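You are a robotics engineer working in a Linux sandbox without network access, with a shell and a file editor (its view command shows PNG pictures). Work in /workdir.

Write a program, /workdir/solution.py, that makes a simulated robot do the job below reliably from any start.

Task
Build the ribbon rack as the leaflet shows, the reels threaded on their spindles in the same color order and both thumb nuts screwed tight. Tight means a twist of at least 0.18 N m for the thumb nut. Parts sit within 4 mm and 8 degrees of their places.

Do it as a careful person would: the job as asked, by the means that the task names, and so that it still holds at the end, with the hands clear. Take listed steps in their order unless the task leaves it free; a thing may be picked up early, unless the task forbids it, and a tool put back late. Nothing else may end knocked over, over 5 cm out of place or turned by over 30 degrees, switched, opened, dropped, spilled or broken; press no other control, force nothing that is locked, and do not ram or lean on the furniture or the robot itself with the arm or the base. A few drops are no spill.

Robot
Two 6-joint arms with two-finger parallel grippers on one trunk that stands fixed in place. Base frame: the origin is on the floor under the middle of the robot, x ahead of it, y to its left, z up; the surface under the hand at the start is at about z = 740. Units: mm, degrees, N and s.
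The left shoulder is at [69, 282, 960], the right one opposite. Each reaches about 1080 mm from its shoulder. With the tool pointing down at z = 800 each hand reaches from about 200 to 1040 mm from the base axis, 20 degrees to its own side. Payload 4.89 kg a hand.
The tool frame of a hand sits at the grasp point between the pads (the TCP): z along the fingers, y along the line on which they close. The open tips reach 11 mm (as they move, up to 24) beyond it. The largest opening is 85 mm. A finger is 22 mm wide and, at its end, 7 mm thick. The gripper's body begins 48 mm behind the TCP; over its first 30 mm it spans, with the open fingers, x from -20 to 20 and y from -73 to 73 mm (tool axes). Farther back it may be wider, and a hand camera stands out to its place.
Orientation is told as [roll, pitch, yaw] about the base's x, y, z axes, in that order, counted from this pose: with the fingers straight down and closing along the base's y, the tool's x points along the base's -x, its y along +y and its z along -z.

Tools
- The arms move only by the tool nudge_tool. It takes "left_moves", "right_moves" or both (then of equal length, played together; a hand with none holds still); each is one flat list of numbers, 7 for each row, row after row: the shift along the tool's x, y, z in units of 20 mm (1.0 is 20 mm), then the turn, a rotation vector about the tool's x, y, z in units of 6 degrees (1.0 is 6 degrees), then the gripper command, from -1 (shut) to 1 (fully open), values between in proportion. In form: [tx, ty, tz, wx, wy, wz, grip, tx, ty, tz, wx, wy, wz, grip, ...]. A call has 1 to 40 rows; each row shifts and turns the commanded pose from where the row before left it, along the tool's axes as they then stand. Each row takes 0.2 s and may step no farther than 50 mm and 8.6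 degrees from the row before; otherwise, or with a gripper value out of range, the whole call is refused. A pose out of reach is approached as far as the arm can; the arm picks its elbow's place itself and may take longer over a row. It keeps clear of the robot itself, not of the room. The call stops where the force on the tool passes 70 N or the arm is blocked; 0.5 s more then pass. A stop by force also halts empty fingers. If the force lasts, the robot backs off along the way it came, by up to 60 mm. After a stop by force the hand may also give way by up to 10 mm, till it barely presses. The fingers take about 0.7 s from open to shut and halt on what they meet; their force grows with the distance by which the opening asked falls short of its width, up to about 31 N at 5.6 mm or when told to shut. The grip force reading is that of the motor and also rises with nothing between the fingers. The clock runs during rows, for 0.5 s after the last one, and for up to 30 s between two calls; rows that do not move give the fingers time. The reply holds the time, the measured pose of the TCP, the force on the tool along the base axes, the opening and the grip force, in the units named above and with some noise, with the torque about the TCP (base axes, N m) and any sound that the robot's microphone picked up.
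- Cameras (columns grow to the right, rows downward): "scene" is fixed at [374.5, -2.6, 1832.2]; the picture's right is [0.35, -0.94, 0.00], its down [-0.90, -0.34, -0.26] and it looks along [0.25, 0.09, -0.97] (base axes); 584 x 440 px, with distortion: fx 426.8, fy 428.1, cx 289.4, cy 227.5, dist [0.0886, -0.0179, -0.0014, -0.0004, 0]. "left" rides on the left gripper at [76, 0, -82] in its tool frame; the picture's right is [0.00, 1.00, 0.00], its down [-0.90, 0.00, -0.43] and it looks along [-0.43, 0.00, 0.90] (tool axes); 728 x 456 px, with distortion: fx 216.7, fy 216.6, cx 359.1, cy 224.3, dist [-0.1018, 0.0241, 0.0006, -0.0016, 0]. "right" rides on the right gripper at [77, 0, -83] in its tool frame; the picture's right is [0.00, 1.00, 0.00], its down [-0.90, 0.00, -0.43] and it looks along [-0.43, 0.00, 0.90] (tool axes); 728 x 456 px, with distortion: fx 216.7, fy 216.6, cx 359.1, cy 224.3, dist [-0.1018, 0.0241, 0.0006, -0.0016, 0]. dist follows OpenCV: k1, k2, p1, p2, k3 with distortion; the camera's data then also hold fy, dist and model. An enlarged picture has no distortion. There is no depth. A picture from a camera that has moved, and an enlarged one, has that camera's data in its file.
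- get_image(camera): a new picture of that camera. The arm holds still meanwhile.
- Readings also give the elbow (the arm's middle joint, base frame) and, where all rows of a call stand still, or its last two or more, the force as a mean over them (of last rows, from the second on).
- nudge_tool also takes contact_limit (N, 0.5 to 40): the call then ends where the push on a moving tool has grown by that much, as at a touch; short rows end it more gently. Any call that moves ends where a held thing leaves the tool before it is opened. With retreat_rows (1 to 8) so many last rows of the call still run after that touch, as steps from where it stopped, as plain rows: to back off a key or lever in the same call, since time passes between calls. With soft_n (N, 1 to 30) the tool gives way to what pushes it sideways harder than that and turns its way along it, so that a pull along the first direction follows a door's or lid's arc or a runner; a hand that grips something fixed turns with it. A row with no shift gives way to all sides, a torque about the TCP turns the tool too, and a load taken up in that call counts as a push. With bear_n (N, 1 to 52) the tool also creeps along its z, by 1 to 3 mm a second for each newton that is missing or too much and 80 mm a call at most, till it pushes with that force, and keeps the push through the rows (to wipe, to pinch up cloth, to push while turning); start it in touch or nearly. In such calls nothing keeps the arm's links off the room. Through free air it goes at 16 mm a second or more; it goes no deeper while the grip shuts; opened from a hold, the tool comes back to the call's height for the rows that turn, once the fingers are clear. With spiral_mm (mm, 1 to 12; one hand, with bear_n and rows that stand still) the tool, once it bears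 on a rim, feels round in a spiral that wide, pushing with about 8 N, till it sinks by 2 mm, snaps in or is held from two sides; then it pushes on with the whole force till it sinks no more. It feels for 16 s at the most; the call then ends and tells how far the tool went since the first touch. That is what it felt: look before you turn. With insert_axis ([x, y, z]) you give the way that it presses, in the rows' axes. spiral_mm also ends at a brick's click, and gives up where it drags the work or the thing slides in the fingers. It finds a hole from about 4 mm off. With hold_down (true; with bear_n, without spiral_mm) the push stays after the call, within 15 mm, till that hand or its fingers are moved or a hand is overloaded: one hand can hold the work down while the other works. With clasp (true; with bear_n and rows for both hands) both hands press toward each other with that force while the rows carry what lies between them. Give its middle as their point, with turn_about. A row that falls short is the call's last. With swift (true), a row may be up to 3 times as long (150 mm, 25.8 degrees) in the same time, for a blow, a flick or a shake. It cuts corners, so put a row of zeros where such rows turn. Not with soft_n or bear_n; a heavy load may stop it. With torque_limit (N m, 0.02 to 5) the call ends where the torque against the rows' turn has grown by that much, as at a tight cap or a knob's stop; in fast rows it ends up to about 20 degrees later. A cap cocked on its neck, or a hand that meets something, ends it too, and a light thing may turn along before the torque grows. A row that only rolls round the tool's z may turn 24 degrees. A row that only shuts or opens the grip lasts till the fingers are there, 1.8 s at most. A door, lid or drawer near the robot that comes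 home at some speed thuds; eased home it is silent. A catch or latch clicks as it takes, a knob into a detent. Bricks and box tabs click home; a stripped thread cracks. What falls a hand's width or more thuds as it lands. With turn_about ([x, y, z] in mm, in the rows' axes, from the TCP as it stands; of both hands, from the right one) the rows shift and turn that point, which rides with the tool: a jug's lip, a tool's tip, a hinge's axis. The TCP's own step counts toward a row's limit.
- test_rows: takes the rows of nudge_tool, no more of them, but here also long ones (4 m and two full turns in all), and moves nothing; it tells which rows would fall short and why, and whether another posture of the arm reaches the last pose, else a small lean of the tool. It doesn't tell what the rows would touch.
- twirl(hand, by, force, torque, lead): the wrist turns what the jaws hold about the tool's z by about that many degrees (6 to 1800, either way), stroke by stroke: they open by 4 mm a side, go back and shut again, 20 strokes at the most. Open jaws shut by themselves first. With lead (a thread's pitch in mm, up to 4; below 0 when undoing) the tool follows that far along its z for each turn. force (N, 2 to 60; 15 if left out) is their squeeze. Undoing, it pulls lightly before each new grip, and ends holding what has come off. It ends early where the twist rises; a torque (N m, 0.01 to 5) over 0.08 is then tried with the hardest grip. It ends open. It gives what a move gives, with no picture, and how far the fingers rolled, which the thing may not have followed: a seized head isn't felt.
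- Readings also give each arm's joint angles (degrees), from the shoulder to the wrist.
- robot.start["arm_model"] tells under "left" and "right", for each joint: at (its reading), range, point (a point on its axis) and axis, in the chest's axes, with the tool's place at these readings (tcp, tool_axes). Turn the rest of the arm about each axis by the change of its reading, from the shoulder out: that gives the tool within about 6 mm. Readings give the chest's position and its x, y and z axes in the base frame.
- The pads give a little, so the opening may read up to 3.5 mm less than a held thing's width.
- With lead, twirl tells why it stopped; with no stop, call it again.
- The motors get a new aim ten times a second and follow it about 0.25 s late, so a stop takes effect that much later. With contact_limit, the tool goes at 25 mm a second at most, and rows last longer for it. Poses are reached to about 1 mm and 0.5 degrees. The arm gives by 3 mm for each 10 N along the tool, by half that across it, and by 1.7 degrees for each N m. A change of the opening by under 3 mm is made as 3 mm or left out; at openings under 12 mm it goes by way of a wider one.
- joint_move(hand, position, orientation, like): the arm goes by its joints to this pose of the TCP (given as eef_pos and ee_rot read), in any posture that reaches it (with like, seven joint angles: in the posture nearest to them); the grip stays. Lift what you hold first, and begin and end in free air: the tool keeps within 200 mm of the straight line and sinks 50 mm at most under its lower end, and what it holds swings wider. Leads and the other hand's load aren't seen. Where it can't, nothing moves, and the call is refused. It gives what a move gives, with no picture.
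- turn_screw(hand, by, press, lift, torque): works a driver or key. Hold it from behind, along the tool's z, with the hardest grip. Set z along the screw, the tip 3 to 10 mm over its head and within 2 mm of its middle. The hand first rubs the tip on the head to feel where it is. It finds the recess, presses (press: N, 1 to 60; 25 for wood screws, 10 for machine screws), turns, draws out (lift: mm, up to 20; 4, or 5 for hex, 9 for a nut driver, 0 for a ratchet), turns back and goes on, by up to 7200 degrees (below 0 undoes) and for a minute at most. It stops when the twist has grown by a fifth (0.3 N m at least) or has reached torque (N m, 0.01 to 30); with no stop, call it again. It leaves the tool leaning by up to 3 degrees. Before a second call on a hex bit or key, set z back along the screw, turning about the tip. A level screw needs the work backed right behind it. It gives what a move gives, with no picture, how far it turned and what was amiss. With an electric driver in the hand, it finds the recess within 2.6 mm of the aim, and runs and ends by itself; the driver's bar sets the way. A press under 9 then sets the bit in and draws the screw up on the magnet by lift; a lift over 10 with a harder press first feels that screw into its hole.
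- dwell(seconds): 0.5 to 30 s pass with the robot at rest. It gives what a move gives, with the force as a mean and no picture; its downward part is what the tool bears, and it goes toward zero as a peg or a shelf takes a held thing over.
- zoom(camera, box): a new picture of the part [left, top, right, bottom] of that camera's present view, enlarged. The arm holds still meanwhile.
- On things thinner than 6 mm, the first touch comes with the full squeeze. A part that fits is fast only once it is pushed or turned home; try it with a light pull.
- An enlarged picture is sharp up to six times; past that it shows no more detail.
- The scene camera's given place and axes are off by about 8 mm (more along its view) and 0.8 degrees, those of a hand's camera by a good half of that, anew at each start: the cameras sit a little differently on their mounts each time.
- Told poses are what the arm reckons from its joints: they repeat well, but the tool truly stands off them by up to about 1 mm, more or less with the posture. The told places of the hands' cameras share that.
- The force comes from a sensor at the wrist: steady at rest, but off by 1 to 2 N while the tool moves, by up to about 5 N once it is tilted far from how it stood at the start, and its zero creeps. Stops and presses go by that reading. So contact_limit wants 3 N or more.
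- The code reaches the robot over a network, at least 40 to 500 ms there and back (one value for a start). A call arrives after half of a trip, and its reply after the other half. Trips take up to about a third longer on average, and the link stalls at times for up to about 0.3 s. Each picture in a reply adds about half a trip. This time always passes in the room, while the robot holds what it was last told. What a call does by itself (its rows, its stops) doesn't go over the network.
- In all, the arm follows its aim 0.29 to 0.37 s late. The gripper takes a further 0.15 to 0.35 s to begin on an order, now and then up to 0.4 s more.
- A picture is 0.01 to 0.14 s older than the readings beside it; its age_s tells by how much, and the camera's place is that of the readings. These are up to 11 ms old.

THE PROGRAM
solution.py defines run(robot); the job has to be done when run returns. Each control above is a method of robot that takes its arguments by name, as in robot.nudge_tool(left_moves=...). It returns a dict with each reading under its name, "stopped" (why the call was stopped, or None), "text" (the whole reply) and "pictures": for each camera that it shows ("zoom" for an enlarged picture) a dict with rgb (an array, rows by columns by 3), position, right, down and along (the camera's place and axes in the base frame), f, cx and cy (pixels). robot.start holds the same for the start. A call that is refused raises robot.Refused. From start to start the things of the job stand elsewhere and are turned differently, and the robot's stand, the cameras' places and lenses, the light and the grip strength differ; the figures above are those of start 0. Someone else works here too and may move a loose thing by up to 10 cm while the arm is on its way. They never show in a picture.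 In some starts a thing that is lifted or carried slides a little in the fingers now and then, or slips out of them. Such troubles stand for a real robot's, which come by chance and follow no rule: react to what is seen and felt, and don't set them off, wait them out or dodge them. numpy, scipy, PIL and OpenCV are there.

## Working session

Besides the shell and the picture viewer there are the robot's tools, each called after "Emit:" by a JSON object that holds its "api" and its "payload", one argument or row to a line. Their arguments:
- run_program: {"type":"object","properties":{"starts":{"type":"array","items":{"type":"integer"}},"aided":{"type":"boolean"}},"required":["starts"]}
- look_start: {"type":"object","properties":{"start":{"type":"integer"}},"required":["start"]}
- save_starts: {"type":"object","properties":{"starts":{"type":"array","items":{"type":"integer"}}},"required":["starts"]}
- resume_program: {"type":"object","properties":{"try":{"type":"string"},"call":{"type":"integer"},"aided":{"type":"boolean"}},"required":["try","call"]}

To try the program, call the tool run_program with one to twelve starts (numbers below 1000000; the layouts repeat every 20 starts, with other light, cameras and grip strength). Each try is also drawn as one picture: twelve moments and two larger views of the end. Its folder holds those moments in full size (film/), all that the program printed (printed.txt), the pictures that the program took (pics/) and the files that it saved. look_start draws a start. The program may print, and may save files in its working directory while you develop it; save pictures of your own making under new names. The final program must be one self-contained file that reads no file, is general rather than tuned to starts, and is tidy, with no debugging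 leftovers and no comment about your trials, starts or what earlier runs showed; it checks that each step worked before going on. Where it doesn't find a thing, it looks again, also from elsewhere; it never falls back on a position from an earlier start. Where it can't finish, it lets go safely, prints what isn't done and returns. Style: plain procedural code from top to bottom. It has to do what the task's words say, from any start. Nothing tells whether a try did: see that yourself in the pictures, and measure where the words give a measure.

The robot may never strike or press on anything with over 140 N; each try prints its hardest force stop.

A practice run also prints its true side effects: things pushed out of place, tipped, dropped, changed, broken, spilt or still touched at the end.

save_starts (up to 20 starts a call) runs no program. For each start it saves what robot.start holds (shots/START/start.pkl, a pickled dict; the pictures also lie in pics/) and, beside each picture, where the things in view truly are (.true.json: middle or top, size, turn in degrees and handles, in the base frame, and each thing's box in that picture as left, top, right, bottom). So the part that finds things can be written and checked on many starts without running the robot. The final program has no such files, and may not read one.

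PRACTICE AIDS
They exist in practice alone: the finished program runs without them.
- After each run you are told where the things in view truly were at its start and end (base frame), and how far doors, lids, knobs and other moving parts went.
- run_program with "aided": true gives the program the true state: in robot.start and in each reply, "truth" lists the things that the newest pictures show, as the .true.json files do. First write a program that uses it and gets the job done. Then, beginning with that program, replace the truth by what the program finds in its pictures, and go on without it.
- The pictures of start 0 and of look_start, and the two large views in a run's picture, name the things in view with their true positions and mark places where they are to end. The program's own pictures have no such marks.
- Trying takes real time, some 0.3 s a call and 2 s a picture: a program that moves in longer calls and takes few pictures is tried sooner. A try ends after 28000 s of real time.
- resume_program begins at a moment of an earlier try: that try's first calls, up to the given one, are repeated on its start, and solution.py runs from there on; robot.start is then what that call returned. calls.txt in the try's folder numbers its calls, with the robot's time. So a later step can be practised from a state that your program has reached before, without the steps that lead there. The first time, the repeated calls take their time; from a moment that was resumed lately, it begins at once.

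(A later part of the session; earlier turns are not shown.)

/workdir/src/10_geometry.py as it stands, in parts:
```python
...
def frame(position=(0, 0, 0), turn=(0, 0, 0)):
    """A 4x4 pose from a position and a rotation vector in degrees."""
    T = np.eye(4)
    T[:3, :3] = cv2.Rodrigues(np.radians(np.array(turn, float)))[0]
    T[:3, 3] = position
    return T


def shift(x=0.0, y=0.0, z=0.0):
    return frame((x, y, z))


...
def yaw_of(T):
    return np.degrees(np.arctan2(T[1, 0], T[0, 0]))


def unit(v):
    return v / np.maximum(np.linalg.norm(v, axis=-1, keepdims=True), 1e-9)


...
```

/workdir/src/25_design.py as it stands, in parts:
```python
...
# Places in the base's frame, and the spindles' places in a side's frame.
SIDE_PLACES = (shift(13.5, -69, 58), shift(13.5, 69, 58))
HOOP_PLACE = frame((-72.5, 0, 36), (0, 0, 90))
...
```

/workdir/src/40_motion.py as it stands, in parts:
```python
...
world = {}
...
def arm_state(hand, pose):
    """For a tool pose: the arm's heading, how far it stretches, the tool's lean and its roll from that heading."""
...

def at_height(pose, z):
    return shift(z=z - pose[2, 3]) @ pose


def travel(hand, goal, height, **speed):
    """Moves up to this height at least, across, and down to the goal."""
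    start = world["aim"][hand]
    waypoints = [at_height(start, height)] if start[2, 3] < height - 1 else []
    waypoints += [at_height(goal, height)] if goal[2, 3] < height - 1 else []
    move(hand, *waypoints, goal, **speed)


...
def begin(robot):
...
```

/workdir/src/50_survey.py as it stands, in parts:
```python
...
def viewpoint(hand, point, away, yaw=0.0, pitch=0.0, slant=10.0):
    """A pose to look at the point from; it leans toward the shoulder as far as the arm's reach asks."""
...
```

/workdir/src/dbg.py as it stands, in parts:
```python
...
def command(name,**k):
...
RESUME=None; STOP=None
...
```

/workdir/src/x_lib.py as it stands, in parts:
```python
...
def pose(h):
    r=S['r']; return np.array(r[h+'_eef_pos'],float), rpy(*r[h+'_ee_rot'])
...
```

```bash
cd /workdir && cat src/60_handling.py src/70_steps.py src/90_run.py src/dbg.py
```

```text
# ---------------------------------------------------------------- picking and placing

def gripper_points(gap):
    """Points on the outside of the gripper and its camera."""
    camera = make_shape([((55, -24, -115), (102, 24, -68))])
    tips = [(x, s * (gap / 2 + y), tip_depth(gap)) for x in (-5, 0, 5) for y in (0, 7.5) for s in (-1, 1)]
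    return np.vstack([hull_points(gripper_shape(gap)), hull_points(camera), tips])


def clearance(pose, gap, spared):
    """How much room the open gripper has at this pose, from all but the thing that it is to take."""
    points = apply(pose, gripper_points(gap))
    parts = [(SHAPES[thing["kind"]], thing["pose"]) for thing in world["things"]
             if thing is not spared and thing["score"] > 0.65] + world["holders"] + rack_parts()
    return min([gap_to(*part, points) for part in parts if distance(part[1], pose) < 260], default=99)


def grip_pose(kind, yaw, pitch):
    """The tool's pose in the frame of a part that it grips."""
    width, _, depth = GRIPS[kind]
    corner = tip_depth(width) * np.cos(np.radians(pitch)) + 11 * np.sin(np.radians(abs(pitch)))
    if kind == "reel":
        return hand_pose((0, 0, corner - depth), yaw, pitch)
    return hand_pose((0, 0, -depth), yaw, pitch) @ shift(z=-tip_depth(width))


def over_mat(view, pose, gap):
    """The share of the fingertips' footprint that shows the mat's colour."""
    tips = [(x, s * (gap / 2 + y), tip_depth(gap)) for x in (-11, 0, 11) for y in (-2, 4, 9) for s in (-1, 1)]
    points = apply(pose, tips) * [1, 1, 0] + [0, 0, world["mat"]]
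    colours = sample(view, project(view, points)[None])[0] + 5
    return np.mean(np.log(colours[:, 0] / colours[:, 2]) < world["warmth"][view["hand"]] + 0.2)


def choose_grip(hand, thing, view, grips, places):
    """Of the grips (cost, pose in the thing's frame), the one with the most room that reaches all places."""
    opening = GRIPS[thing["kind"]][1]
    best = None
    for cost, grip in grips:
        pose = thing["pose"] @ grip
        if not reachable(hand, pose, shift(z=70) @ pose):
            continue
        if places and not any(reachable(hand, place @ grip, shift(z=70) @ place @ grip) for place in places):
            continue
        cost += abs(arm_state(hand, pose)[3]) / 60 - min(clearance(pose, opening, thing), 8)
        if apply(pose, gripper_points(opening))[:, 2].min() < world["mat"] + 1:
            cost += 8 * over_mat(view, pose, opening)
        if best is None or cost < best[0]:
            best = (cost, grip)
    if best is None:
        raise Setback(f"the {thing['kind']} is out of the {hand} hand's reach")
    return best[1]


def feel(hand, goal, limit, step=4.0):
    """Moves straight to the goal, but stops at a touch. Returns how far it still is from the goal."""
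    stopped = play(hand, between(hand, world["aim"][hand], goal, step, 2, ease=False), contact_limit=limit)
    return max(distance(read_pose(hand), goal), 0.01) if stopped else 0.0


def pick(hand, thing, view, grips, places=()):
    """Takes the thing that the view shows, and lifts it."""
    kind, shape = thing["kind"], SHAPES[thing["kind"]]
    width, opening, depth = GRIPS[kind]
    grip = choose_grip(hand, thing, view, grips, places)
    above = shift(z=depth + 26)
    world["opening"][hand] = 85 if kind == "reel" else opening + 20
    travel(hand, above @ thing["pose"] @ grip, world["mat"] + 135)
    near = close_up(hand, apply(thing["pose"], hull_points(shape)), 6)
    blockers = rack_parts() + world["holders"]
    pose, _ = fit([view, near], shape, thing["pose"], thing["spread"], 4, blockers)
    if fit([near], shape, pose, (0.2, 0.2, 0.2, 0, 0, 0), 1.5, blockers)[1] < 0.5:
        raise Setback(f"the {kind} is no longer where it was")
    thing["pose"] = pose
    bias = world["aim"][hand] @ inverse(near["tool"])
    world["opening"][hand] = opening
    move(hand, shift(z=depth + 12) @ bias @ pose @ grip)
    short = feel(hand, bias @ pose @ grip, 6)
    if short > 0.3 * depth:
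        raise Setback(f"the fingers met something on the way to the {kind}")
    if short:
        move(hand, shift(z=1.2) @ world["aim"][hand])
    set_opening(hand, 0)
    if not thing.get("width", width) - 4.5 < read_gap(hand) < thing.get("width", width) + 2.5:
        set_opening(hand, opening)
        raise Setback(f"the fingers missed the {kind}")
    forget(thing)
    if kind in HOLDERS and pose[2, 2] > 0.9:
        world["holders"].append((HOLDERS[kind], pose))
    world["held"][hand] = {"kind": kind, "shape": shape, "grip": inverse(grip), "gap": read_gap(hand)}
    move(hand, shift(z=30) @ world["aim"][hand], step=12)


def measure_held(hand):
    """Finds how the held part sits in the fingers now. Returns the view."""
    part = world["held"][hand]
    view = close_up(hand, apply(read_pose(hand) @ part["grip"], hull_points(part["shape"])), 4)
    loose = {"reel": (2, 0.3, 2, 1, 4, 0), "nut": (2, 0.3, 2, 1, 4, 0), "spindle": (2, 0.3, 1.5, 0, 3, 0.3),
             "hoop": (2, 0.3, 2, 3, 3, 0.3)}.get(part["kind"], (2, 0.3, 2, 0.3, 3, 0.3))
    blockers = [other for other in held_parts() if other[0] is not part["shape"]]
    for reach, wider in ((3, 1), (9, 3)):
        pose, share = fit([view], part["shape"], view["tool"] @ part["grip"], np.multiply(loose, wider), reach, blockers)
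        if share > 0.6:
            part["grip"] = inverse(view["tool"]) @ pose
            return view
    raise Setback(f"the {part['kind']} cannot be made out in the fingers")


def line_up(hand, target, tolerance):
    """Brings the held part to the target pose, by what the camera shows."""
    part = world["held"][hand]
    move(hand, target @ inverse(part["grip"]), step=20)
    for _ in range(4):
        pose = measure_held(hand)["tool"] @ part["grip"]
        hull = hull_points(part["shape"])
        error = apply(target, hull) - apply(pose, hull)
        if np.abs(error[:, :2]).max() < tolerance and np.abs(error[:, 2]).max() < 1.2:
            break
        goal = target @ inverse(pose) @ world["aim"][hand]
        move(hand, shift(z=3) @ goal, goal, step=10)
    return pose


def lower(hand, pose, seat, limit=5.0):
    """Lowers the held part from its pose till it rests. Returns how far over the seat it came to rest."""
    start = read_pose(hand)[2, 3]
    drop = pose[2, 3] - seat[2, 3]
    feel(hand, shift(z=-drop - 2.5) @ world["aim"][hand], limit, 1.3)
    return drop - (start - read_pose(hand)[2, 3])


def let_go(hand, rise=45.0):
    """Opens the fingers round the held part and draws them straight back."""
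    kind = world["held"][hand]["kind"]
    world["held"][hand] = None
    set_opening(hand, GRIPS[kind][1])
    move(hand, world["aim"][hand] @ shift(z=-rise), step=15)


def insert(hand, seat, hover, tolerance=0.5):
    """Lowers the held part into its seat from so high above it, and tries again where it catches."""
    for attempt in range(3):
        pose = line_up(hand, shift(z=hover) @ seat, tolerance)
        high = lower(hand, pose, seat)
        if high < 2:
            return
        move(hand, shift(z=hover - high + 2) @ world["aim"][hand], step=10)
    raise Setback(f"the {world['held'][hand]['kind']} does not go home")


def carry(hand, target):
    """Carries the held part over the rack to above the target."""
    part = world["held"][hand]
    hang = -apply(world["aim"][hand] @ part["grip"], hull_points(part["shape"]))[:, 2].min() + world["aim"][hand][2, 3]
    make_room(hand, target[:3, 3])
    travel(hand, target @ inverse(part["grip"]), world["mat"] + 112 + max(hang, 25), step=30)


def facing(hand, place, turns):
    """Of a place's equal attitudes (turns), the one that suits the hand with the part as it is held."""
    grip = inverse(world["held"][hand]["grip"])
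    options = [place @ turn for turn in turns]
    options = [pose for pose in options if reachable(hand, pose @ grip, shift(z=50) @ pose @ grip)]
    if not options:
        raise Setback(f"the {hand} hand does not reach the place")
    return min(options, key=lambda pose: abs(arm_state(hand, pose @ grip)[3]))


# ---------------------------------------------------------------- the leaflet's steps

EITHER_WAY = (np.eye(4), spin(z=180))


def bar_grips(kind):
    """Grips across the middle of a long part, the upright ones first."""
    return [(abs(pitch) / 3, grip_pose(kind, yaw, pitch)) for yaw in (0, 180) for pitch in (0, -8, 8, -16, 16, -24, 24)]


def fetch_bar(kind, place):
    """Has the left hand hold a long part in a way that lets it reach the place."""
    if not world["held"]["left"]:
        _, thing, view = locate(kind)
        pick("left", thing, view, bar_grips(kind), [world["base"] @ place @ turn for turn in EITHER_WAY])


def check_part(hand, kind, place, spread, extra=()):
    """Looks at a part in the rack. Returns its pose in the base's frame."""
    pose = world["base"] @ place
    shape = SHAPES[kind]
    outward = np.sign(place[1, 3]) if abs(place[1, 3]) > 20 else 0
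    views = []
    for yaw, pitch, across in ((0, 5, 50 * outward), (0, -20, -25 * outward)):
        look = viewpoint(hand, pose[:3, 3], 165, yaw_of(world["base"]) + yaw, pitch, 0 if world["held"][hand] else 8)
        look = frame(world["base"][:3, 1] * across) @ look
        travel(hand, look, world["mat"] + 140, step=30)
        views.append(close_up(hand, apply(pose, hull_points(shape)), 8))
    blockers = [part for part in rack_parts() if distance(part[1], pose) > 3] + held_parts() + list(extra)
    pose, share = fit(views, shape, pose, spread, 4, blockers)
    if share < 0.6:
        raise Setback(f"the {kind} is not seen in its place")
    return inverse(world["base"]) @ pose


def fit_side(index):
    place = SIDE_PLACES[index]
    fetch_bar("side", place)
    find_base("left")
    seat = facing("left", world["base"] @ place, EITHER_WAY)
    carry("left", shift(z=30) @ seat)
    insert("left", seat, 18)
    let_go("left", 60)
    found = check_part("left", "side", place, (1, 0.6, 2, 1, 1, 0.5))
    world["sides"].append(found)
    world["built"].append(("side", found))


def loaded_shape(reels):
    """A spindle with reels hanging on it; reels lists the x of their middles."""
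    shape = spindle_shape()
    extra = make_shape(rods=[(0, (x, 0, -1.1), 27.2, 11) for x in reels],
                       rings=[(0, (x + s * 10.5, 0, -1.1), 28) for x in reels for s in (-1, 1)])
    return dict(shape, rods=shape["rods"] + extra["rods"], rings=shape["rings"] + extra["rings"])


def thread_reel(colour, end, outer):
    """Threads a reel onto this end (1 or -1) of the spindle in the left hand."""
    spindle = world["held"]["left"]
    if not world["held"]["right"]:
        _, thing, view = locate("reel", colour, lambda thing: "right")
        grips = [((15 - pitch) / 8, grip_pose("reel", yaw, pitch)) for yaw in range(0, 360, 15) for pitch in (15, 7, 0, -10)]
        pick("right", thing, view, grips)
        reel = world["held"]["right"]
        reel["grip"] = reel["grip"] @ spin(z=yaw_of(inverse(reel["grip"]) @ spin(y=180)))
    reel = world["held"]["right"]
    pitch = np.degrees(np.arcsin(-inverse(reel["grip"])[0, 2]))
    station = frame(world["base"][:3, 3] + (-110, 50, 173 - 4 * pitch), (0, 0, 60))
    level = station @ spin(z=0 if end < 0 else 180)
    outward = spin(y=-90)
    travel("right", station @ outward @ shift(z=165) @ inverse(reel["grip"]), station[2, 3] - 10, step=30)
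    move("left", level @ inverse(spindle["grip"]), step=25, turn=7)
    pose = line_up("left", level, 1.5)
    axis = pose @ inverse(level) @ station @ outward
    move("right", axis @ shift(z=120) @ inverse(reel["grip"]), step=20)
    now = measure_held("right")["tool"] @ reel["grip"]
    bias = world["aim"]["right"] @ inverse(now @ inverse(reel["grip"]))
    goal = [bias @ axis @ shift(z=z) @ inverse(reel["grip"]) for z in (113, 95, 59.3 if outer else 43)]
    move("right", goal[0], step=10)
    if feel("right", goal[1], 4, 2) or feel("right", goal[2], 7, 4) > 1.5:
        move("right", goal[0], step=10)
        raise Setback(f"the {colour} reel does not go onto the spindle")
    world["held"]["right"] = None
    set_opening("right", 72)
    world["threaded"].append(colour)
    spindle["reels"] = [x for x in spindle["reels"] if x * end < 0] + [end * x for x in ((26, 48) if outer else (32,))]
    spindle["shape"] = loaded_shape(spindle["reels"])
    move("right", axis @ shift(z=150) @ inverse(reel["grip"]), step=20)
    view = close_up("right", axis[:3, 3] + 50 * axis[:3, 2], 40)
    fit([view], SHAPES["reel"], axis @ shift(-1.1, 0, 59 if outer else 43), (1, 1, 3, 2, 2, 0), 4)
    move("right", hand_pose(axis[:3, 3] + 190 * axis[:3, 2] + (0, -60, 10), 0))


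def fit_spindle(index):
    left_outer, left_inner, right_inner, right_outer = COLOUR_ORDER[index]
    if not world["held"]["left"]:
        _, thing, view = locate("spindle")
        pick("left", thing, view, [(0, grip_pose("spindle", yaw, 0)) for yaw in (0, 180)])
        spindle = world["held"]["left"]
        spindle["grip"] = spindle["grip"] @ spin(z=yaw_of(inverse(spindle["grip"]) @ spin(y=180)))
        spindle["reels"] = []
        carry("left", frame(world["base"][:3, 3] + (-110, 250, 113), (0, 0, 0)))
    for colour, end, outer in ((left_inner, 1, False), (left_outer, 1, True), (right_inner, -1, False), (right_outer, -1, True)):
        if colour not in world["threaded"]:
            thread_reel(colour, end, outer)
    find_base("left", 90)
    right, left = (apply(world["base"] @ side, SPINDLE_SEATS[index]) for side in world["sides"])
    place = frame((left + right) / 2, (0, 0, np.degrees(np.arctan2(*(left - right)[1::-1]))))
    grip = inverse(world["held"]["left"]["grip"])
    seat = next((place @ spin(x=lean) for lean in range(0, -40, -4)
                 if reachable("left", shift(z=60) @ place @ spin(x=lean) @ grip)), place)
    carry("left", shift(z=60) @ seat)
    insert("left", seat, 53, 0.7)
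    reels = world["held"]["left"]["reels"]
    let_go("left", 70)
    place = inverse(world["base"]) @ place
    world["built"] += [("spindle", place)] + [("reel", place @ shift(x + 11, 0, -1.1) @ spin(y=90)) for x in reels]


def fit_keeper(index):
    place = world["sides"][index] @ shift(z=8)
    fetch_bar("keeper", place)
    find_base("left")
    world["sides"][index] = check_part("left", "side", world["sides"][index], (1, 0.6, 1, 1, 0.5, 0.5))
    place = world["sides"][index] @ shift(z=8)
    seat = facing("left", world["base"] @ place, EITHER_WAY)
    carry("left", shift(z=32) @ seat)
    insert("left", seat, 23)
    let_go("left")
    world["built"].append(("keeper", check_part("left", "keeper", place, (1, 1, 2, 2, 2, 1))))


def fit_nut(index):
    place = world["sides"][index] @ shift(z=18)
    stud = hand_pose(apply(world["base"] @ place, (0, 0, 60)))

    def nut_hand(thing):
        point = thing["pose"][:3, 3]
        hands = sorted(HANDS, key=lambda hand: max(arm_state(hand, pose)[1] for pose in (stud, hand_pose(point))))
        return hands[0]

    hand = next((hand for hand in HANDS if world["held"][hand]), None)
    if not hand:
        hand, thing, view = locate("nut", None, nut_hand)
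        pick(hand, thing, view, [(0, grip_pose("nut", yaw, 0)) for yaw in range(0, 360, 15)])
        nut = world["held"][hand]
        nut["grip"] = nut["grip"] @ spin(z=yaw_of(inverse(nut["grip"]) @ spin(y=180)))
    find_base(hand)
    side = check_part(hand, "side", world["sides"][index], (1, 0.6, 1, 1, 0.5, 0.5))
    place = side @ shift(z=18)
    seat = world["base"] @ place
    carry(hand, shift(z=26) @ seat)
    pose = line_up(hand, shift(z=15) @ seat, 0.4)
    high = lower(hand, pose, shift(z=8) @ seat, 3)
    world["held"][hand] = None
    for _ in range(4):
        reply = command("twirl", hand=hand, by=1800, torque=0.25, lead=1.0)
        if "twist" in reply["text"]:
            break
    world["aim"][hand] = read_pose(hand)
    world["opening"][hand] = read_gap(hand)
    move(hand, shift(z=45) @ world["aim"][hand], step=15)
    world["built"].append(("nut", check_part(hand, "nut", place, (1, 1, 3, 2, 2, 0))))


def fit_hoop():
    fetch_bar("hoop", HOOP_PLACE)
    find_base("left")
    seat = facing("left", world["base"] @ HOOP_PLACE, EITHER_WAY)
    carry("left", shift(z=30) @ seat)
    insert("left", seat, 18)
    let_go("left")
    world["built"].append(("hoop", check_part("left", "hoop", HOOP_PLACE, (1, 1, 3, 3, 2, 1))))


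def prepare():
    """Finds the base, calibrates both cameras on it and surveys the table."""
    base = spot_base()
    for hand in ("right", "left"):
        park(OTHER[hand])
        world["base"] = base = calibrate(hand, base)
        world["mat"] = base[2, 3] - 22
        view = take_picture(hand)
        colour = colour_at(view, base, np.vstack([circle(150, -22), circle(135, -22)]))
        world["warmth"][hand] = np.log((colour[0] + 5) / (colour[2] + 5))
        spots = [spot for spot in SEARCH_ROUNDS[0] if (spot[1] > 0) == (hand == "left")]
        survey(hand, spots[::-1] if hand == "right" else spots, STANCES)


def run(robot):
    begin(robot)
    world.update(mat=748.0, things=[], holders=[], built=[], sides=[], threaded=[], warmth={},
                 held={hand: None for hand in HANDS})
    steps = [(prepare,), (fit_side, 0), (fit_side, 1), (fit_spindle, 0), (fit_spindle, 1),
             (fit_keeper, 0), (fit_keeper, 1), (fit_nut, 0), (fit_nut, 1), (fit_hoop,)]
    steps = resume(steps)
    for step, *arguments in steps:
        checkpoint(step, arguments)
        step(*arguments)
    for hand in HANDS:
        park(hand)

# ======== debug wrappers (development only)
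import pickle, sys, time, traceback
np.set_printoptions(precision=2,suppress=True,linewidth=200)
LOG=open('log.txt','w'); META=[]; NC=[0]; T0=time.time()
def log(*a):
    print(f"[{NC[0]} {world.get('reading',{}).get('t',0):.0f}s]",*a,file=LOG); LOG.flush()
def P6(T): return np.r_[T[:3,3],turn_of(T)]
_command=command
def command(name,**k):
    NC[0]+=1
    r=_command(name,**k)
    if name not in('zoom','get_image'):
        extra=[l for l in r['text'].split('\n') if not l.startswith(('t:','left_','right_','chest','left joints','right joints'))]
        h=k.get('hand') or ('left' if 'left_moves' in k else 'right')
        opts={a:b for a,b in k.items() if not a.endswith('_moves')}
        if (extra or r.get('stopped') or opts) and h+'_eef_pos' in r: log('  call',name,h,opts,r[h+'_eef_pos'],'F',r[h+'_ft_force'],'M',r[h+'_moment'],'gap',r[h+'_finger_gap'],'|',' / '.join(extra))
    return r
_make_view=make_view
def make_view(hand,picture):
    v=_make_view(hand,picture); v['n']=NC[0]
    META.append(('view',NC[0],{k:x for k,x in v.items() if k not in('image','blockers')},read_gap(hand)))
    return v
_fit=fit
def fit(views,shape,pose,*a,**k):
    P,s=_fit(views,shape,pose,*a,**k)
    name=[n for n,x in SHAPES.items() if x is shape]
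    META.append(('fit',[v['n'] for v in views],name[0] if name else shape,pose,P,s,a))
    return P,s
_run=run
def run(robot):
    try: _run(robot)
    except Exception:
        log(traceback.format_exc()); print(traceback.format_exc()[-600:])
    finally:
        log('real time',time.time()-T0)
        pickle.dump(META,open('meta.pkl','wb'))
        pickle.dump({k:v for k,v in world.items() if k not in('robot','lens','reading')},open('world.pkl','wb'))
RESUME=None; STOP=None
def resume(steps):
    a=0
    if RESUME:
        d,a=RESUME; w=pickle.load(open(f'/workdir/{d}/ck{a}.pkl','rb')); NC[0]=w.pop('NC'); w['reading']=world['reading']; world.update(w)
    CK[0]=a
    return steps[a:STOP]
CK=[0]
def checkpoint(step,args):
    log('=== step',CK[0],step.__name__,args)
    pickle.dump(dict({k:v for k,v in world.items() if k not in('robot','reading')},NC=NC[0],lens={h:dict(v,image=v['image'][:,:,:0]) for h,v in world['lens'].items()}),open(f'ck{CK[0]}.pkl','wb')); CK[0]+=1
def wrap(name,fmt):
    f=globals()[name]
    def g(*a,**k):
        r=f(*a,**k); log(name,*fmt(r,*a)); return r
    g.__name__=name; globals()[name]=g
def lastshare(): return round(float([m for m in META if m[0]=='fit'][-1][5]),2)
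def th(t): return f"{t['kind']}{'/'+min(t['misfit'],key=t['misfit'].get) if t.get('misfit') else ''}@{t['pose'][0,3]:.0f},{t['pose'][1,3]:.0f},{t['pose'][2,3]:.0f} t{np.degrees(np.arccos(min(1,t['pose'][2,2]))):.0f} {t['score']:.2f}"
wrap('calibrate',lambda r,h,b:(h,P6(world['correction'][h]),P6(r)))
wrap('prepare',lambda r:(world['warmth'],[th(t) for t in world['things']]))
wrap('examine',lambda r,h,t:(h,th(t),'->',r and (th(r[0]),round(r[0]['share'],2))))
wrap('pick',lambda r,h,t,*a:(h,th(t),P6(t['pose']),'gap',read_gap(h),'share',lastshare()))
wrap('measure_held',lambda r,h:(h,world['held'][h]['kind'],P6(spin(y=180)@world['held'][h]['grip']),lastshare()))
wrap('line_up',lambda r,h,t,*a:(h,'err',r[:3,3]-t[:3,3],turn_of(r@inverse(t))))
wrap('lower',lambda r,*a:('high',round(r,2)))
wrap('find_base',lambda r,*a:(P6(world['base']),lastshare()))
wrap('check_part',lambda r,h,k,*a:(k,P6(r),lastshare()))
```

```bash
cd /workdir && cat dev.py build.sh tr.py mont.py; nproc; free -g
```

```text
import glob,pickle,numpy as np,cv2
src=''.join(open(f).read() for f in sorted(glob.glob('/workdir/src/[0-8]*.py')))
exec(compile(src,'src','exec'))
np.set_printoptions(precision=2,suppress=True,linewidth=170)
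def tool_of(r,h):
    T=np.eye(4); T[:3,:3]=Rotation.from_euler('xyz',r[h+'_ee_rot'],degrees=True).as_matrix()@np.diag([-1.,1,-1]); T[:3,3]=r[h+'_eef_pos']; return T
def told(pic):
    T=np.eye(4); T[:3,:3]=np.stack([pic['right'],pic['down'],pic['along']],1); u,_,v=np.linalg.svd(T[:3,:3]); T[:3,:3]=u@v; T[:3,3]=pic['position']; return T
def mkview(pic,r=None,h=None,corr=np.eye(4)):
    v=dict(image=cv2.GaussianBlur(pic['rgb'].astype(np.float32),(0,0),0.7),pose=told(pic)@corr,f=pic['f'],fy=pic.get('fy',pic['f']),cx=pic['cx'],cy=pic['cy'],dist=pic.get('dist',np.zeros(5)),blockers=[],rgb=pic['rgb'])
    if h: v['tool']=tool_of(r,h); v['blockers']=[(gripper_shape(r[h+'_finger_gap']),v['tool'])]; v['hand']=h
    return v
def load(f,corr=np.eye(4)):
    d=pickle.load(open(f,'rb')); return mkview(d['pic'],d['r'],d['hand'],corr)
def draw(view,items,sc=1,blockers=()):
    im=cv2.resize(np.clip(view['image'],0,255).astype(np.uint8)[:,:,::-1],None,fx=sc,fy=sc,interpolation=cv2.INTER_CUBIC).copy()
    for shape,pose in items:
        e=find_edges(view,shape,pose,1.0,blockers)
        if e is None: continue
        ok=np.abs(nearest(edge_errors(e,view,pose)))<np.maximum(0.5,0.8/e['scale'])
        for p,o in zip(e['pixels'],ok): cv2.circle(im,tuple(int(x) for x in ((p+.5)*sc-.5)*16),14,(0,255,0) if o else (0,0,255),-1,cv2.LINE_AA,4)
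    return im
def tile(ims,cols,f='v/m.png',sc=1):
    if sc!=1: ims=[cv2.resize(i,None,fx=sc,fy=sc,interpolation=cv2.INTER_AREA) for i in ims]
    h=max(i.shape[0] for i in ims);w=max(i.shape[1] for i in ims); rows=(len(ims)+cols-1)//cols
    M=np.zeros((rows*h,cols*w,3),np.uint8)
    for k,i in enumerate(ims): M[k//cols*h:k//cols*h+i.shape[0],k%cols*w:k%cols*w+i.shape[1]]=i
    cv2.imwrite(f,M)
def unproj(view,uv,z=None,x=None,y=None):
    d=view['pose'][:3,:3]@[(uv[0]-view['cx'])/view['f'],(uv[1]-view['cy'])/view['f'],1]; o=view['pose'][:3,3]
    k,val=(2,z) if z is not None else (0,x) if x is not None else (1,y)
    return o+d*(val-o[k])/d[k]
def six(q): return frame(q[:3],q[3:6])
C11={'left':six([1.46,2.13,-0.08,-0.42,-0.12,0]),'right':six([2.19,-3.34,-9.05,0.14,0.02,0.31])}
def ortho(view,origin,u,v,w,h,res=0.15,grid=10):
    a=(np.arange(int(w/res))*res-w/2); b=(np.arange(int(h/res))*res-h/2)
    P=np.array(origin,float)+a[None,:,None]*np.array(u)+b[:,None,None]*np.array(v)
    im=np.clip(sample(view,project(view,P)),0,255).astype(np.uint8)[:,:,::-1].copy()
    for x in np.arange(-200,200,grid):
        i=int(round((x+w/2)/res)); j=int(round((x+h/2)/res))
        if 0<=i<im.shape[1]: im[::4,i]=(0,255,0); cv2.putText(im,str(x),(i+1,10),0,0.35,(0,0,255),1)
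        if 0<=j<im.shape[0]: im[j,::4]=(0,255,0); cv2.putText(im,str(x),(0,j-1),0,0.35,(0,0,255),1)
    return im
def rundir(n,s=None): return sorted(glob.glob(f'/workdir/runs/{n:03d}_*'+('' if s is None else f'start{s}')))[0]
_meta={}
def meta(d):
    if d not in _meta: _meta[d]=pickle.load(open(d+'/meta.pkl','rb'))
    return _meta[d]
def getview(d,n):
    vs=[x for x in meta(d) if x[0]=='view' and x[1]>0]; k=[x[1] for x in vs].index(n); m=vs[k]; v=dict(m[2])
    fs=[f for f in sorted(glob.glob(f'{d}/pics/*.png'),key=lambda f:int(f.split('/')[-1].split('_')[0])) if not f.split('/')[-1].startswith('000')]
    f=fs[k+len(fs)-len(vs)]
    v['image']=cv2.GaussianBlur(cv2.imread(f)[:,:,::-1].astype(np.float32),(0,0),0.7); v['blockers']=[(gripper_shape(m[3]),v['tool'])]; v['gap']=m[3]; v['n']=n
    return v
def label(im,t): cv2.putText(im,str(t),(4,20),0,0.7,(0,0,255),2); return im
def showviews(d,ns,cols=3,sc=0.7,fits=True):
    ims=[]
    for n in ns:
        dd,n=(n if isinstance(n,tuple) else (d,n))
        v=getview(dd,n); last={}
        for x in meta(dd):
            if fits and x[0]=='fit' and n in x[1]: last[x[2] if isinstance(x[2],str) else 'x%d'%len(x[2]['rods'])]=(SHAPES[x[2]] if isinstance(x[2],str) else x[2],x[4])
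        ims.append(label(draw(v,list(last.values())),n))
    tile(ims,cols,sc=sc)
#!/bin/bash
# build.sh ["extra python line"]: development build with debug wrappers, e.g. "RESUME=('runs/x',3);STOP=4"
cd /workdir; cat src/[0-8]*.py src/90_run.py src/dbg.py > solution.py; echo "$1" >> solution.py; python3 -m py_compile solution.py
import json
for s in range(20):
    th={}
    for c in ['scene','left','right']:
        for t in json.load(open(f'shots/{s}/pics/000_{c}.true.json'))['things']:
            th[(t['name'],tuple(t['centre']))]=t
    print('---',s)
    by={}
    for k,t in sorted(th.items()):
        by.setdefault(k[0],[]).append(f"{[int(x) for x in t['centre']]}y{int(t['yaw'])}"+(f"t{t['tilt']}" if t['tilt'] else '') if k[0]!='ribbon reel' else f"{[int(x) for x in t['centre']]}".replace(' ','')+(f"t{t['tilt']}" if t['tilt'] else ''))
    for k,v in by.items():
        sz=[t['size'] for kk,t in th.items() if kk[0]==k][0]
        print(' ',k,[int(x) for x in sz],' '.join(v))
import sys,cv2,numpy as np
# mont.py out cols scale files...
out,cols,sc=sys.argv[1],int(sys.argv[2]),float(sys.argv[3])
ims=[]
for f in sys.argv[4:]:
    im=cv2.imread(f)
    if sc!=1: im=cv2.resize(im,None,fx=sc,fy=sc,interpolation=cv2.INTER_AREA if sc<1 else cv2.INTER_CUBIC)
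    cv2.putText(im,f.split('/')[-1][:-4],(3,14),0,0.5,(0,0,255),1)
    ims.append(im)
h=max(i.shape[0] for i in ims);w=max(i.shape[1] for i in ims)
rows=(len(ims)+cols-1)//cols
M=np.zeros((rows*h,cols*w,3),np.uint8)
for k,i in enumerate(ims): M[k//cols*h:k//cols*h+i.shape[0],k%cols*w:k%cols*w+i.shape[1]]=i
cv2.imwrite(out,M)
2
               total        used        free      shared  buff/cache   available
Mem:               3           0           3           0           0           3
Swap:              0           0           0
```

View /workdir/start0/pics/000_scene.png

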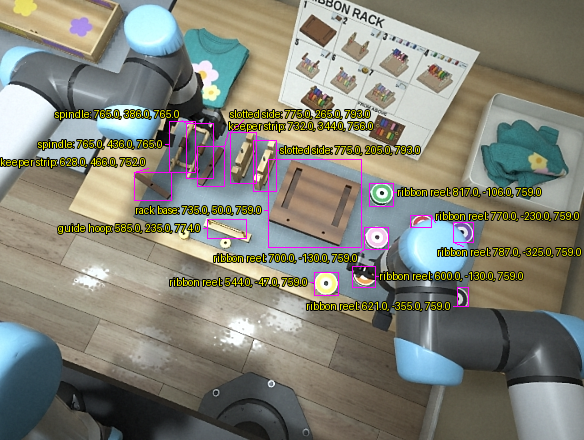

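```bash
cd /workdir && ls runs/007_start11 runs/007_start11/film && cat runs/007_start11/log.txt | cut -c1-260 && ls v | head -50
```

```text
runs/007_start11:
calls.txt
ck0.pkl
ck1.pkl
film
film.png
log.txt
meta.pkl
pics
printed.txt
solution.py
world.pkl

runs/007_start11/film:
00_0s.png
01_13s.png
02_21s.png
03_34s.png
04_40s.png
05_52s.png
06_60s.png
07_78s.png
08_86s.png
09_101s.png
10_108s.png
11_121s.png
[0 0s] === step 0 prepare []
[13 24s] calibrate right [ 2.43 -3.89 -9.15  0.03 -0.03  0.24] [735.55   0.19 769.69   0.     0.    -0.14]
[33 67s] calibrate left [ 1.75  3.06  0.21 -0.2  -0.16  0.04] [735.88   0.1  770.29   0.     0.    -0.02]
[38 78s] prepare {'right': np.float32(0.024742365), 'left': np.float32(-0.010056889)} ['reel/blue@591,-64,775 t1 0.90', 'reel/orange@554,-192,774 t1 0.88', 'nut@675,188,765 t2 0.97', 'reel/purple@664,-282,775 t1 0.87', 'reel/yellow@597,-367,774 t0 0.86', 'hoop
[38 78s] === step 1 fit_side [0]
[40 86s] examine left side@775,155,820 t1 0.84 -> ('side@777,155,819 t0 0.89', np.float64(0.9))
[44 94s]   call nudge_tool left {'contact_limit': 6} [776.7, 154.8, 810.4] F [0.2, 0.3, 0.4] M [-0.04, 0.04, 0.01] gap 30.4 | 
[46 97s] pick left side@777,155,818 t1 0.89 [776.9  155.29 818.09   0.34   0.77  -0.06] gap 16.0 share 0.88
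[48 101s] find_base [735.82   0.22 770.32   0.     0.    -0.03] 0.99
[51 106s] measure_held left side [-0.08  0.43  7.98 -0.   -0.32 -0.12] 0.87
[53 108s] measure_held left side [-0.12  0.54  8.12 -0.08 -0.35 -0.11] 0.88
[55 110s] measure_held left side [-0.1   0.56  8.16 -0.11 -0.38 -0.09] 0.87
[55 110s] line_up left err [-0.24 -0.1   0.41] [ 0.26 -0.27 -0.23]
[56 115s]   call nudge_tool left {'contact_limit': 5.0} [748.8, -69.7, 818.1] F [0.2, 0.1, -0.8] M [0.0, 0.03, 0.0] gap 16.0 | 
[56 115s] lower high -1.89
[59 121s]   call nudge_tool left {} [795.3, -107.5, 906.1] F [-0.4, 0.2, -0.6] M [-0.03, -0.04, 0.01] gap 30.4 | left hand out of reach, approached as far as the arm can: row 7 (row 7: joint 3 at its end (1 is at the shoulder); short by 5.0 mm and 0.0 degrees)
[59 121s] Traceback (most recent call last):
  File "solution.py", line 1286, in run
    try: _run(robot)
         ~~~~^^^^^^^
  File "solution.py", line 1252, in run
    step(*arguments)
    ~~~~^^^^^^^^^^^^
  File "solution.py", line 1097, in fit_side
    found = check_part("left", "side", place, (1, 0.6, 2, 1, 1, 0.5))
  File "solution.py", line 1307, in g
    r=f(*a,**k); log(name,*fmt(r,*a)); return r
  File "solution.py", line 1080, in check_part
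    travel(hand, look, world["mat"] + 140, step=30)
    ~~~~~~^^^^^^^^^^^^^^^^^^^^^^^^^^^^^^^^^^^^^^^^^
  File "solution.py", line 543, in travel
    move(hand, *waypoints, goal, **speed)
    ~~~~^^^^^^^^^^^^^^^^^^^^^^^^^^^^^^^^^
  File "solution.py", line 531, in move
    raise Setback(f"the {hand} hand did not get there: {stopped}")
<run_path>.Setback: the left hand did not get there: it fell short

[59 121s] real time 80.48188829421997
left0.png
left1.png
left2.png
left3.png
m.png
right0.png
right1.png
right2.png
right3.png
scene0.png
scene1.png
scene2.png
scene3.png
```

```bash
cd /workdir && python3 - <<'E'
import re
def sub(f,a,b):
    s=open(f).read(); assert a in s,(f,a); open(f,'w').write(s.replace(a,b,1))
sub('src/25_design.py','shift(13.5, -69, 58), shift(13.5, 69, 58)','shift(13.5, -69, 54), shift(13.5, 69, 54)')
sub('src/40_motion.py','''def at_height(pose, z):
    return shift(z=z - pose[2, 3]) @ pose
''','''def at_height(hand, pose, z):
    """The pose raised to this height, and drawn toward the shoulder as far as the arm's reach asks."""
    inward = unit((world["shoulder"][hand] - pose[:3, 3]) * [1, 1, 0])
    raised = [frame(k * inward + (0, 0, z - pose[2, 3])) @ pose for k in range(0, 100, 5)]
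    return next((pose for pose in raised if arm_state(hand, pose)[1] < 810), raised[0])
''')
sub('src/40_motion.py','[at_height(start, height)]','[at_height(hand, start, height)]')
sub('src/40_motion.py','[at_height(goal, height)]','[at_height(hand, goal, height)]')
sub('src/70_steps.py','''        look = viewpoint(hand, pose[:3, 3], 165, yaw_of(world["base"]) + yaw, pitch, 0 if world["held"][hand] else 8)
        look = frame(world["base"][:3, 1] * across) @ look
''','''        point = pose[:3, 3] + across * world["base"][:3, 1]
        look = viewpoint(hand, point, 165, yaw_of(world["base"]) + yaw, pitch, 0 if world["held"][hand] else 8)
''')
E
./build.sh "RESUME=('runs/007_start11',1);STOP=4"; sed -n 36,42p runs/007_start11/calls.txt | cut -c1-200
```

```text
36 71.6 s get_image
37 78.4 s nudge_tool
38 78.5 s get_image
39 85.7 s nudge_tool
40 85.8 s zoom
41 88.7 s nudge_tool
42 88.8 s zoom
```

Emit:
{"api": "resume_program", "payload": {
  "try": "007_start11",
  "call": 38
}}

```text
start 11: the program ran to its end; ended at 79 s after 0 calls; force stops 0; side effects: none; picture: runs/008_start11/film.png
truly, at the start (base frame, mm): rack base middle [735.0, 0.0, 759.0], turned -90.0 degrees; slotted side middle [775.0, 155.0, 793.0], turned -90.0 degrees; keeper strip middle [575.0, 345.0, 756.0], turned 0.0 degrees; slotted side middle [775.0, 215.0, 793.0], turned -90.0 degrees; keeper strip middle [630.0, 345.0, 756.0], turned 0.0 degrees; spindle middle [765.0, 336.0, 765.0], turned 90.0 degrees; ribbon reel middle [896.0, -261.0, 751.0], turned -59.0 degrees; ribbon reel middle [553.0, -192.0, 759.0], turned 167.0 degrees; ribbon reel middle [597.0, -369.0, 759.0], turned 15.0 degrees; ribbon reel middle [786.0, -264.0, 759.0], turned -162.0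 degrees; spindle middle [765.0, 386.0, 765.0], turned 90.0 degrees; ribbon reel middle [590.0, -65.0, 759.0], turned -156.0 degrees; ribbon reel middle [664.0, -283.0, 759.0], turned 30.0 degrees; ribbon reel middle [723.0, -165.0, 759.0], turned -5.0 degrees; ribbon reel middle [698.0, -395.0, 759.0], turned -34.0 degrees; guide hoop middle [585.0, 185.0, 774.0], turned -90.0 degrees
truly, at the end (base frame, mm): rack base middle [735.0, 0.0, 759.0], turned -90.0 degrees; slotted side middle [775.0, 155.0, 793.0], turned -90.0 degrees; keeper strip middle [575.0, 345.0, 756.0], turned 0.0 degrees; slotted side middle [775.0, 215.0, 793.0], turned -90.0 degrees; keeper strip middle [630.0, 345.0, 756.0], turned 0.0 degrees; spindle middle [765.0, 336.0, 765.0], turned 90.0 degrees; ribbon reel middle [896.0, -261.0, 751.0], turned -59.0 degrees; ribbon reel middle [553.0, -192.0, 759.0], turned 167.0 degrees; ribbon reel middle [597.0, -369.0, 759.0], turned 15.0 degrees; ribbon reel middle [786.0, -264.0, 759.0], turned -162.0 degrees; spindle middle [765.0, 386.0, 765.0], turned 90.0 degrees; ribbon reel middle [590.0, -65.0, 759.0], turned -156.0 degrees; ribbon reel middle [664.0, -283.0, 759.0], turned 30.0 degrees; ribbon reel middle [723.0, -165.0, 759.0], turned -5.0 degrees; ribbon reel middle [698.0, -395.0, 759.0], turned -34.0 degrees; guide hoop middle [585.0, 185.0, 774.0], turned -90.0 degrees
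Traceback (most recent call last):
  File "solution.py", line 1289, in run
    try: _run(robot)
         ~~~~^^^^^^^
  File "solution.py", line 1247, in run
    begin(robot)
    ~~~~~^^^^^^^
  File "solution.py", line 605, in begin
    world["lens"] = {hand: make_view(hand, start["pictures"][hand]) for hand in HANDS}
                                           ~~~~~~~~~~~~~~~~~^^^^^^
KeyError: 'right'
```

```bash
cd /workdir && python3 - <<'E'
def sub(f,a,b):
    s=open(f).read(); assert a in s,(f,a); open(f,'w').write(s.replace(a,b,1))
sub('src/dbg.py',"NC[0]=w.pop('NC'); w['reading']=world['reading']; world.update(w)","NC[0]=w.pop('NC'); world.update(w)\n        if 'reading' not in w: command('dwell',seconds=0.5)")
sub('src/dbg.py',"CK=[0]\n","CK=[0]\n_begin=begin\ndef begin(robot):\n    if RESUME: world['robot']=robot\n    else: _begin(robot)\n")
sub('src/dbg.py',"NC=NC[0],lens=","NC=NC[0],reading={k:v for k,v in world['reading'].items() if k!='pictures'},lens=")
E
./build.sh "RESUME=('runs/007_start11',1);STOP=4"
```

```text
(no output)
```

Emit:
{"api": "resume_program", "payload": {
  "try": "007_start11",
  "call": 38
}}

```text
start 11: the program ran to its end; ended at 218 s after 78 calls; force stops 0; side effects: ribbon spindle is still touched; ribbon reel purple is still touched; picture: runs/009_start11/film.png
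truly, at the start (base frame, mm): rack base middle [735.0, 0.0, 759.0], turned -90.0 degrees; slotted side middle [775.0, 155.0, 793.0], turned -90.0 degrees; keeper strip middle [575.0, 345.0, 756.0], turned 0.0 degrees; slotted side middle [775.0, 215.0, 793.0], turned -90.0 degrees; keeper strip middle [630.0, 345.0, 756.0], turned 0.0 degrees; spindle middle [765.0, 336.0, 765.0], turned 90.0 degrees; ribbon reel middle [896.0, -261.0, 751.0], turned -59.0 degrees; ribbon reel middle [553.0, -192.0, 759.0], turned 167.0 degrees; ribbon reel middle [597.0, -369.0, 759.0], turned 15.0 degrees; ribbon reel middle [786.0, -264.0, 759.0], turned -162.0 degrees; spindle middle [765.0, 386.0, 765.0], turned 90.0 degrees; ribbon reel middle [590.0, -65.0, 759.0], turned -156.0 degrees; ribbon reel middle [664.0, -283.0, 759.0], turned 30.0 degrees; ribbon reel middle [723.0, -165.0, 759.0], turned -5.0 degrees; ribbon reel middle [698.0, -395.0, 759.0], turned -34.0 degrees; guide hoop middle [585.0, 185.0, 774.0], turned -90.0 degrees
truly, at the end (base frame, mm): rack base middle [735.0, 0.0, 759.0], turned -90.0 degrees; slotted side middle [749.0, -69.0, 797.0], turned -90.0 degrees; keeper strip middle [575.0, 345.0, 756.0], turned 0.0 degrees; slotted side middle [749.0, 69.0, 797.0], turned -90.0 degrees; keeper strip middle [630.0, 345.0, 756.0], turned 0.0 degrees; spindle middle [628.0, 55.0, 887.0], turned -30.0 degrees; ribbon reel middle [896.0, -261.0, 751.0], turned -59.0 degrees; ribbon reel middle [553.0, -192.0, 759.0], turned 167.0 degrees; ribbon reel middle [597.0, -369.0, 759.0], turned 15.0 degrees; ribbon reel middle [786.0, -264.0, 759.0], turned -162.0 degrees; spindle middle [765.0, 386.0, 765.0], turned 90.0 degrees; ribbon reel middle [590.0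, -65.0, 759.0], turned -156.0 degrees; ribbon reel middle [576.0, -38.0, 884.0], turned 151.0 degrees; ribbon reel middle [723.0, -165.0, 759.0], turned -5.0 degrees; guide hoop middle [585.0, 185.0, 774.0], turned -90.0 degrees; thumb nut middle [612.0, 76.0, 755.0], turned -128.0 degrees
Traceback (most recent call last):
  File "solution.py", line 1289, in run
    try: _run(robot)
         ~~~~^^^^^^^
  File "solution.py", line 1255, in run
    step(*arguments)
    ~~~~^^^^^^^^^^^^
  File "solution.py", line 1161, in fit_spindle
    thread_reel(colour, end, outer)
    ~~~~~~~~~~~^^^^^^^^^^^^^^^^^^^^
  File "solution.py", line 1138, in thread_reel
    raise Setback(f"the {colour} reel does not go onto the spindle")
<run_path>.Setback: the purple reel does not go onto the spindle
```

```bash
cd /workdir && cat runs/009_start11/log.txt | cut -c1-230 | grep -v "^  \|^Trace"
```

```text
[39 80s]   call dwell right {'seconds': 0.5} [430.0, -389.3, 987.3] F [0.1, 0.2, 0.0] M [-0.01, 0.02, -0.01] gap 85.1 | 
[39 80s] === step 1 fit_side [0]
[41 82s] examine left side@775,155,820 t1 0.84 -> ('side@775,155,818 t0 0.86', np.float64(0.85))
[45 90s]   call nudge_tool left {'contact_limit': 6} [775.6, 154.9, 811.2] F [0.0, 0.2, 0.0] M [-0.02, 0.01, 0.01] gap 30.4 | 
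[47 94s] pick left side@775,155,819 t1 0.86 [775.05 155.26 818.69   0.5   -0.51  -0.01] gap 16.0 share 0.89
[49 97s] find_base [735.83   0.14 770.15   0.     0.    -0.05] 0.99
[52 102s] measure_held left side [ 0.36  0.55  8.74 -0.14  0.35 -0.03] 0.93
[54 105s] measure_held left side [ 0.38  0.64  8.78 -0.25  0.43  0.05] 0.95
[54 105s] line_up left err [0.4  0.04 0.19] [-0.16  0.11  0.1 ]
[55 109s]   call nudge_tool left {'contact_limit': 5.0} [749.2, -69.3, 815.2] F [-0.4, 0.2, 2.8] M [0.04, 0.09, 0.01] gap 16.0 | 
[55 109s] lower high -0.41
[61 118s] check_part side [ 14.03 -69.1   54.14   0.07  -0.17  -0.09] 0.85
[61 118s] === step 2 fit_side [1]
[63 120s] examine left side@776,215,818 t1 0.75 -> ('side@775,215,817 t1 0.86', np.float64(0.85))
[67 128s]   call nudge_tool left {'contact_limit': 6} [775.1, 215.5, 811.1] F [0.2, 0.4, -0.1] M [-0.06, 0.02, 0.01] gap 30.4 | 
[69 131s] pick left side@775,215,819 t1 0.86 [775.24 215.26 818.72  -0.16  -0.49  -0.06] gap 16.0 share 0.88
[71 135s] find_base [735.78   0.12 770.43   0.     0.    -0.07] 0.99
[74 140s] measure_held left side [ 0.68  0.55  8.8  -0.08  0.46 -0.08] 0.93
[76 142s] measure_held left side [ 0.71  0.59  8.81 -0.17  0.52 -0.09] 0.91
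[78 145s] measure_held left side [ 0.69  0.57  8.84 -0.23  0.52 -0.08] 0.91
[80 147s] measure_held left side [ 0.65  0.56  8.87 -0.29  0.6  -0.09] 0.91
[81 150s] line_up left err [-0.49  0.3   0.23] [ 0.14 -0.06 -0.31]
[82 154s]   call nudge_tool left {'contact_limit': 5.0} [749.2, 68.4, 815.2] F [0.1, -0.1, 0.4] M [0.01, 0.05, 0.01] gap 16.0 | stopped in row 16 (left hand): the force on the tool changed by as much as was asked; the commanded po
[82 154s] lower high -0.07
[88 162s] check_part side [14.01 68.73 53.33 -0.28  0.06  0.23] 0.81
[88 162s] === step 3 fit_spindle [0]
[90 166s] examine left spindle@767,335,759 t0 0.70 -> ('spindle@765,337,758 t1 0.69', np.float64(0.62))
[94 173s]   call nudge_tool left {'contact_limit': 6} [765.4, 336.1, 771.9] F [-0.5, 0.0, 3.3] M [0.0, 0.06, 0.01] gap 30.4 | 
[96 177s] pick left spindle@766,336,758 t1 0.69 [765.69 336.17 758.4   -0.    -0.94  -0.05] gap 17.3 share 0.72
[99 184s] examine right reel/purple@664,-282,775 t1 0.87 -> ('reel/purple@665,-283,770 t1 0.98', np.float64(1.0))
[103 193s]   call nudge_tool right {'contact_limit': 6} [664.8, -282.5, 774.3] F [-0.3, -0.7, -0.8] M [0.09, 0.0, -0.01] gap 67.1 | 
[105 197s] pick right reel/purple@665,-283,770 t0 0.98 [ 664.68 -282.7   770.42   -0.13   -0.32   -0.  ] gap 56.9 share 0.93
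[109 208s] measure_held left spindle [  3.33   0.34 -11.34   0.     1.29   0.03] 0.85
[111 210s] measure_held left spindle [  3.39   0.36 -11.33  -0.     1.53   0.02] 0.94
[111 210s] line_up left err [ 0.19 -0.09  0.21] [ 0.26 -0.2  -0.1 ]
[113 213s] measure_held right reel [  0.78   0.33  -4.02   0.4  -15.03   0.05] 0.96
[115 217s]   call nudge_tool right {'contact_limit': 4} [572.0, -42.9, 883.2] F [4.5, -1.7, 0.4] M [0.03, 0.21, 0.6] gap 56.9 | stopped in row 8 (right hand): the force on the tool changed by as much as was asked; the commanded po
[116 218s] Traceback (most recent call last):
<run_path>.Setback: the purple reel does not go onto the spindle

[116 218s] real time 80.37575840950012
```

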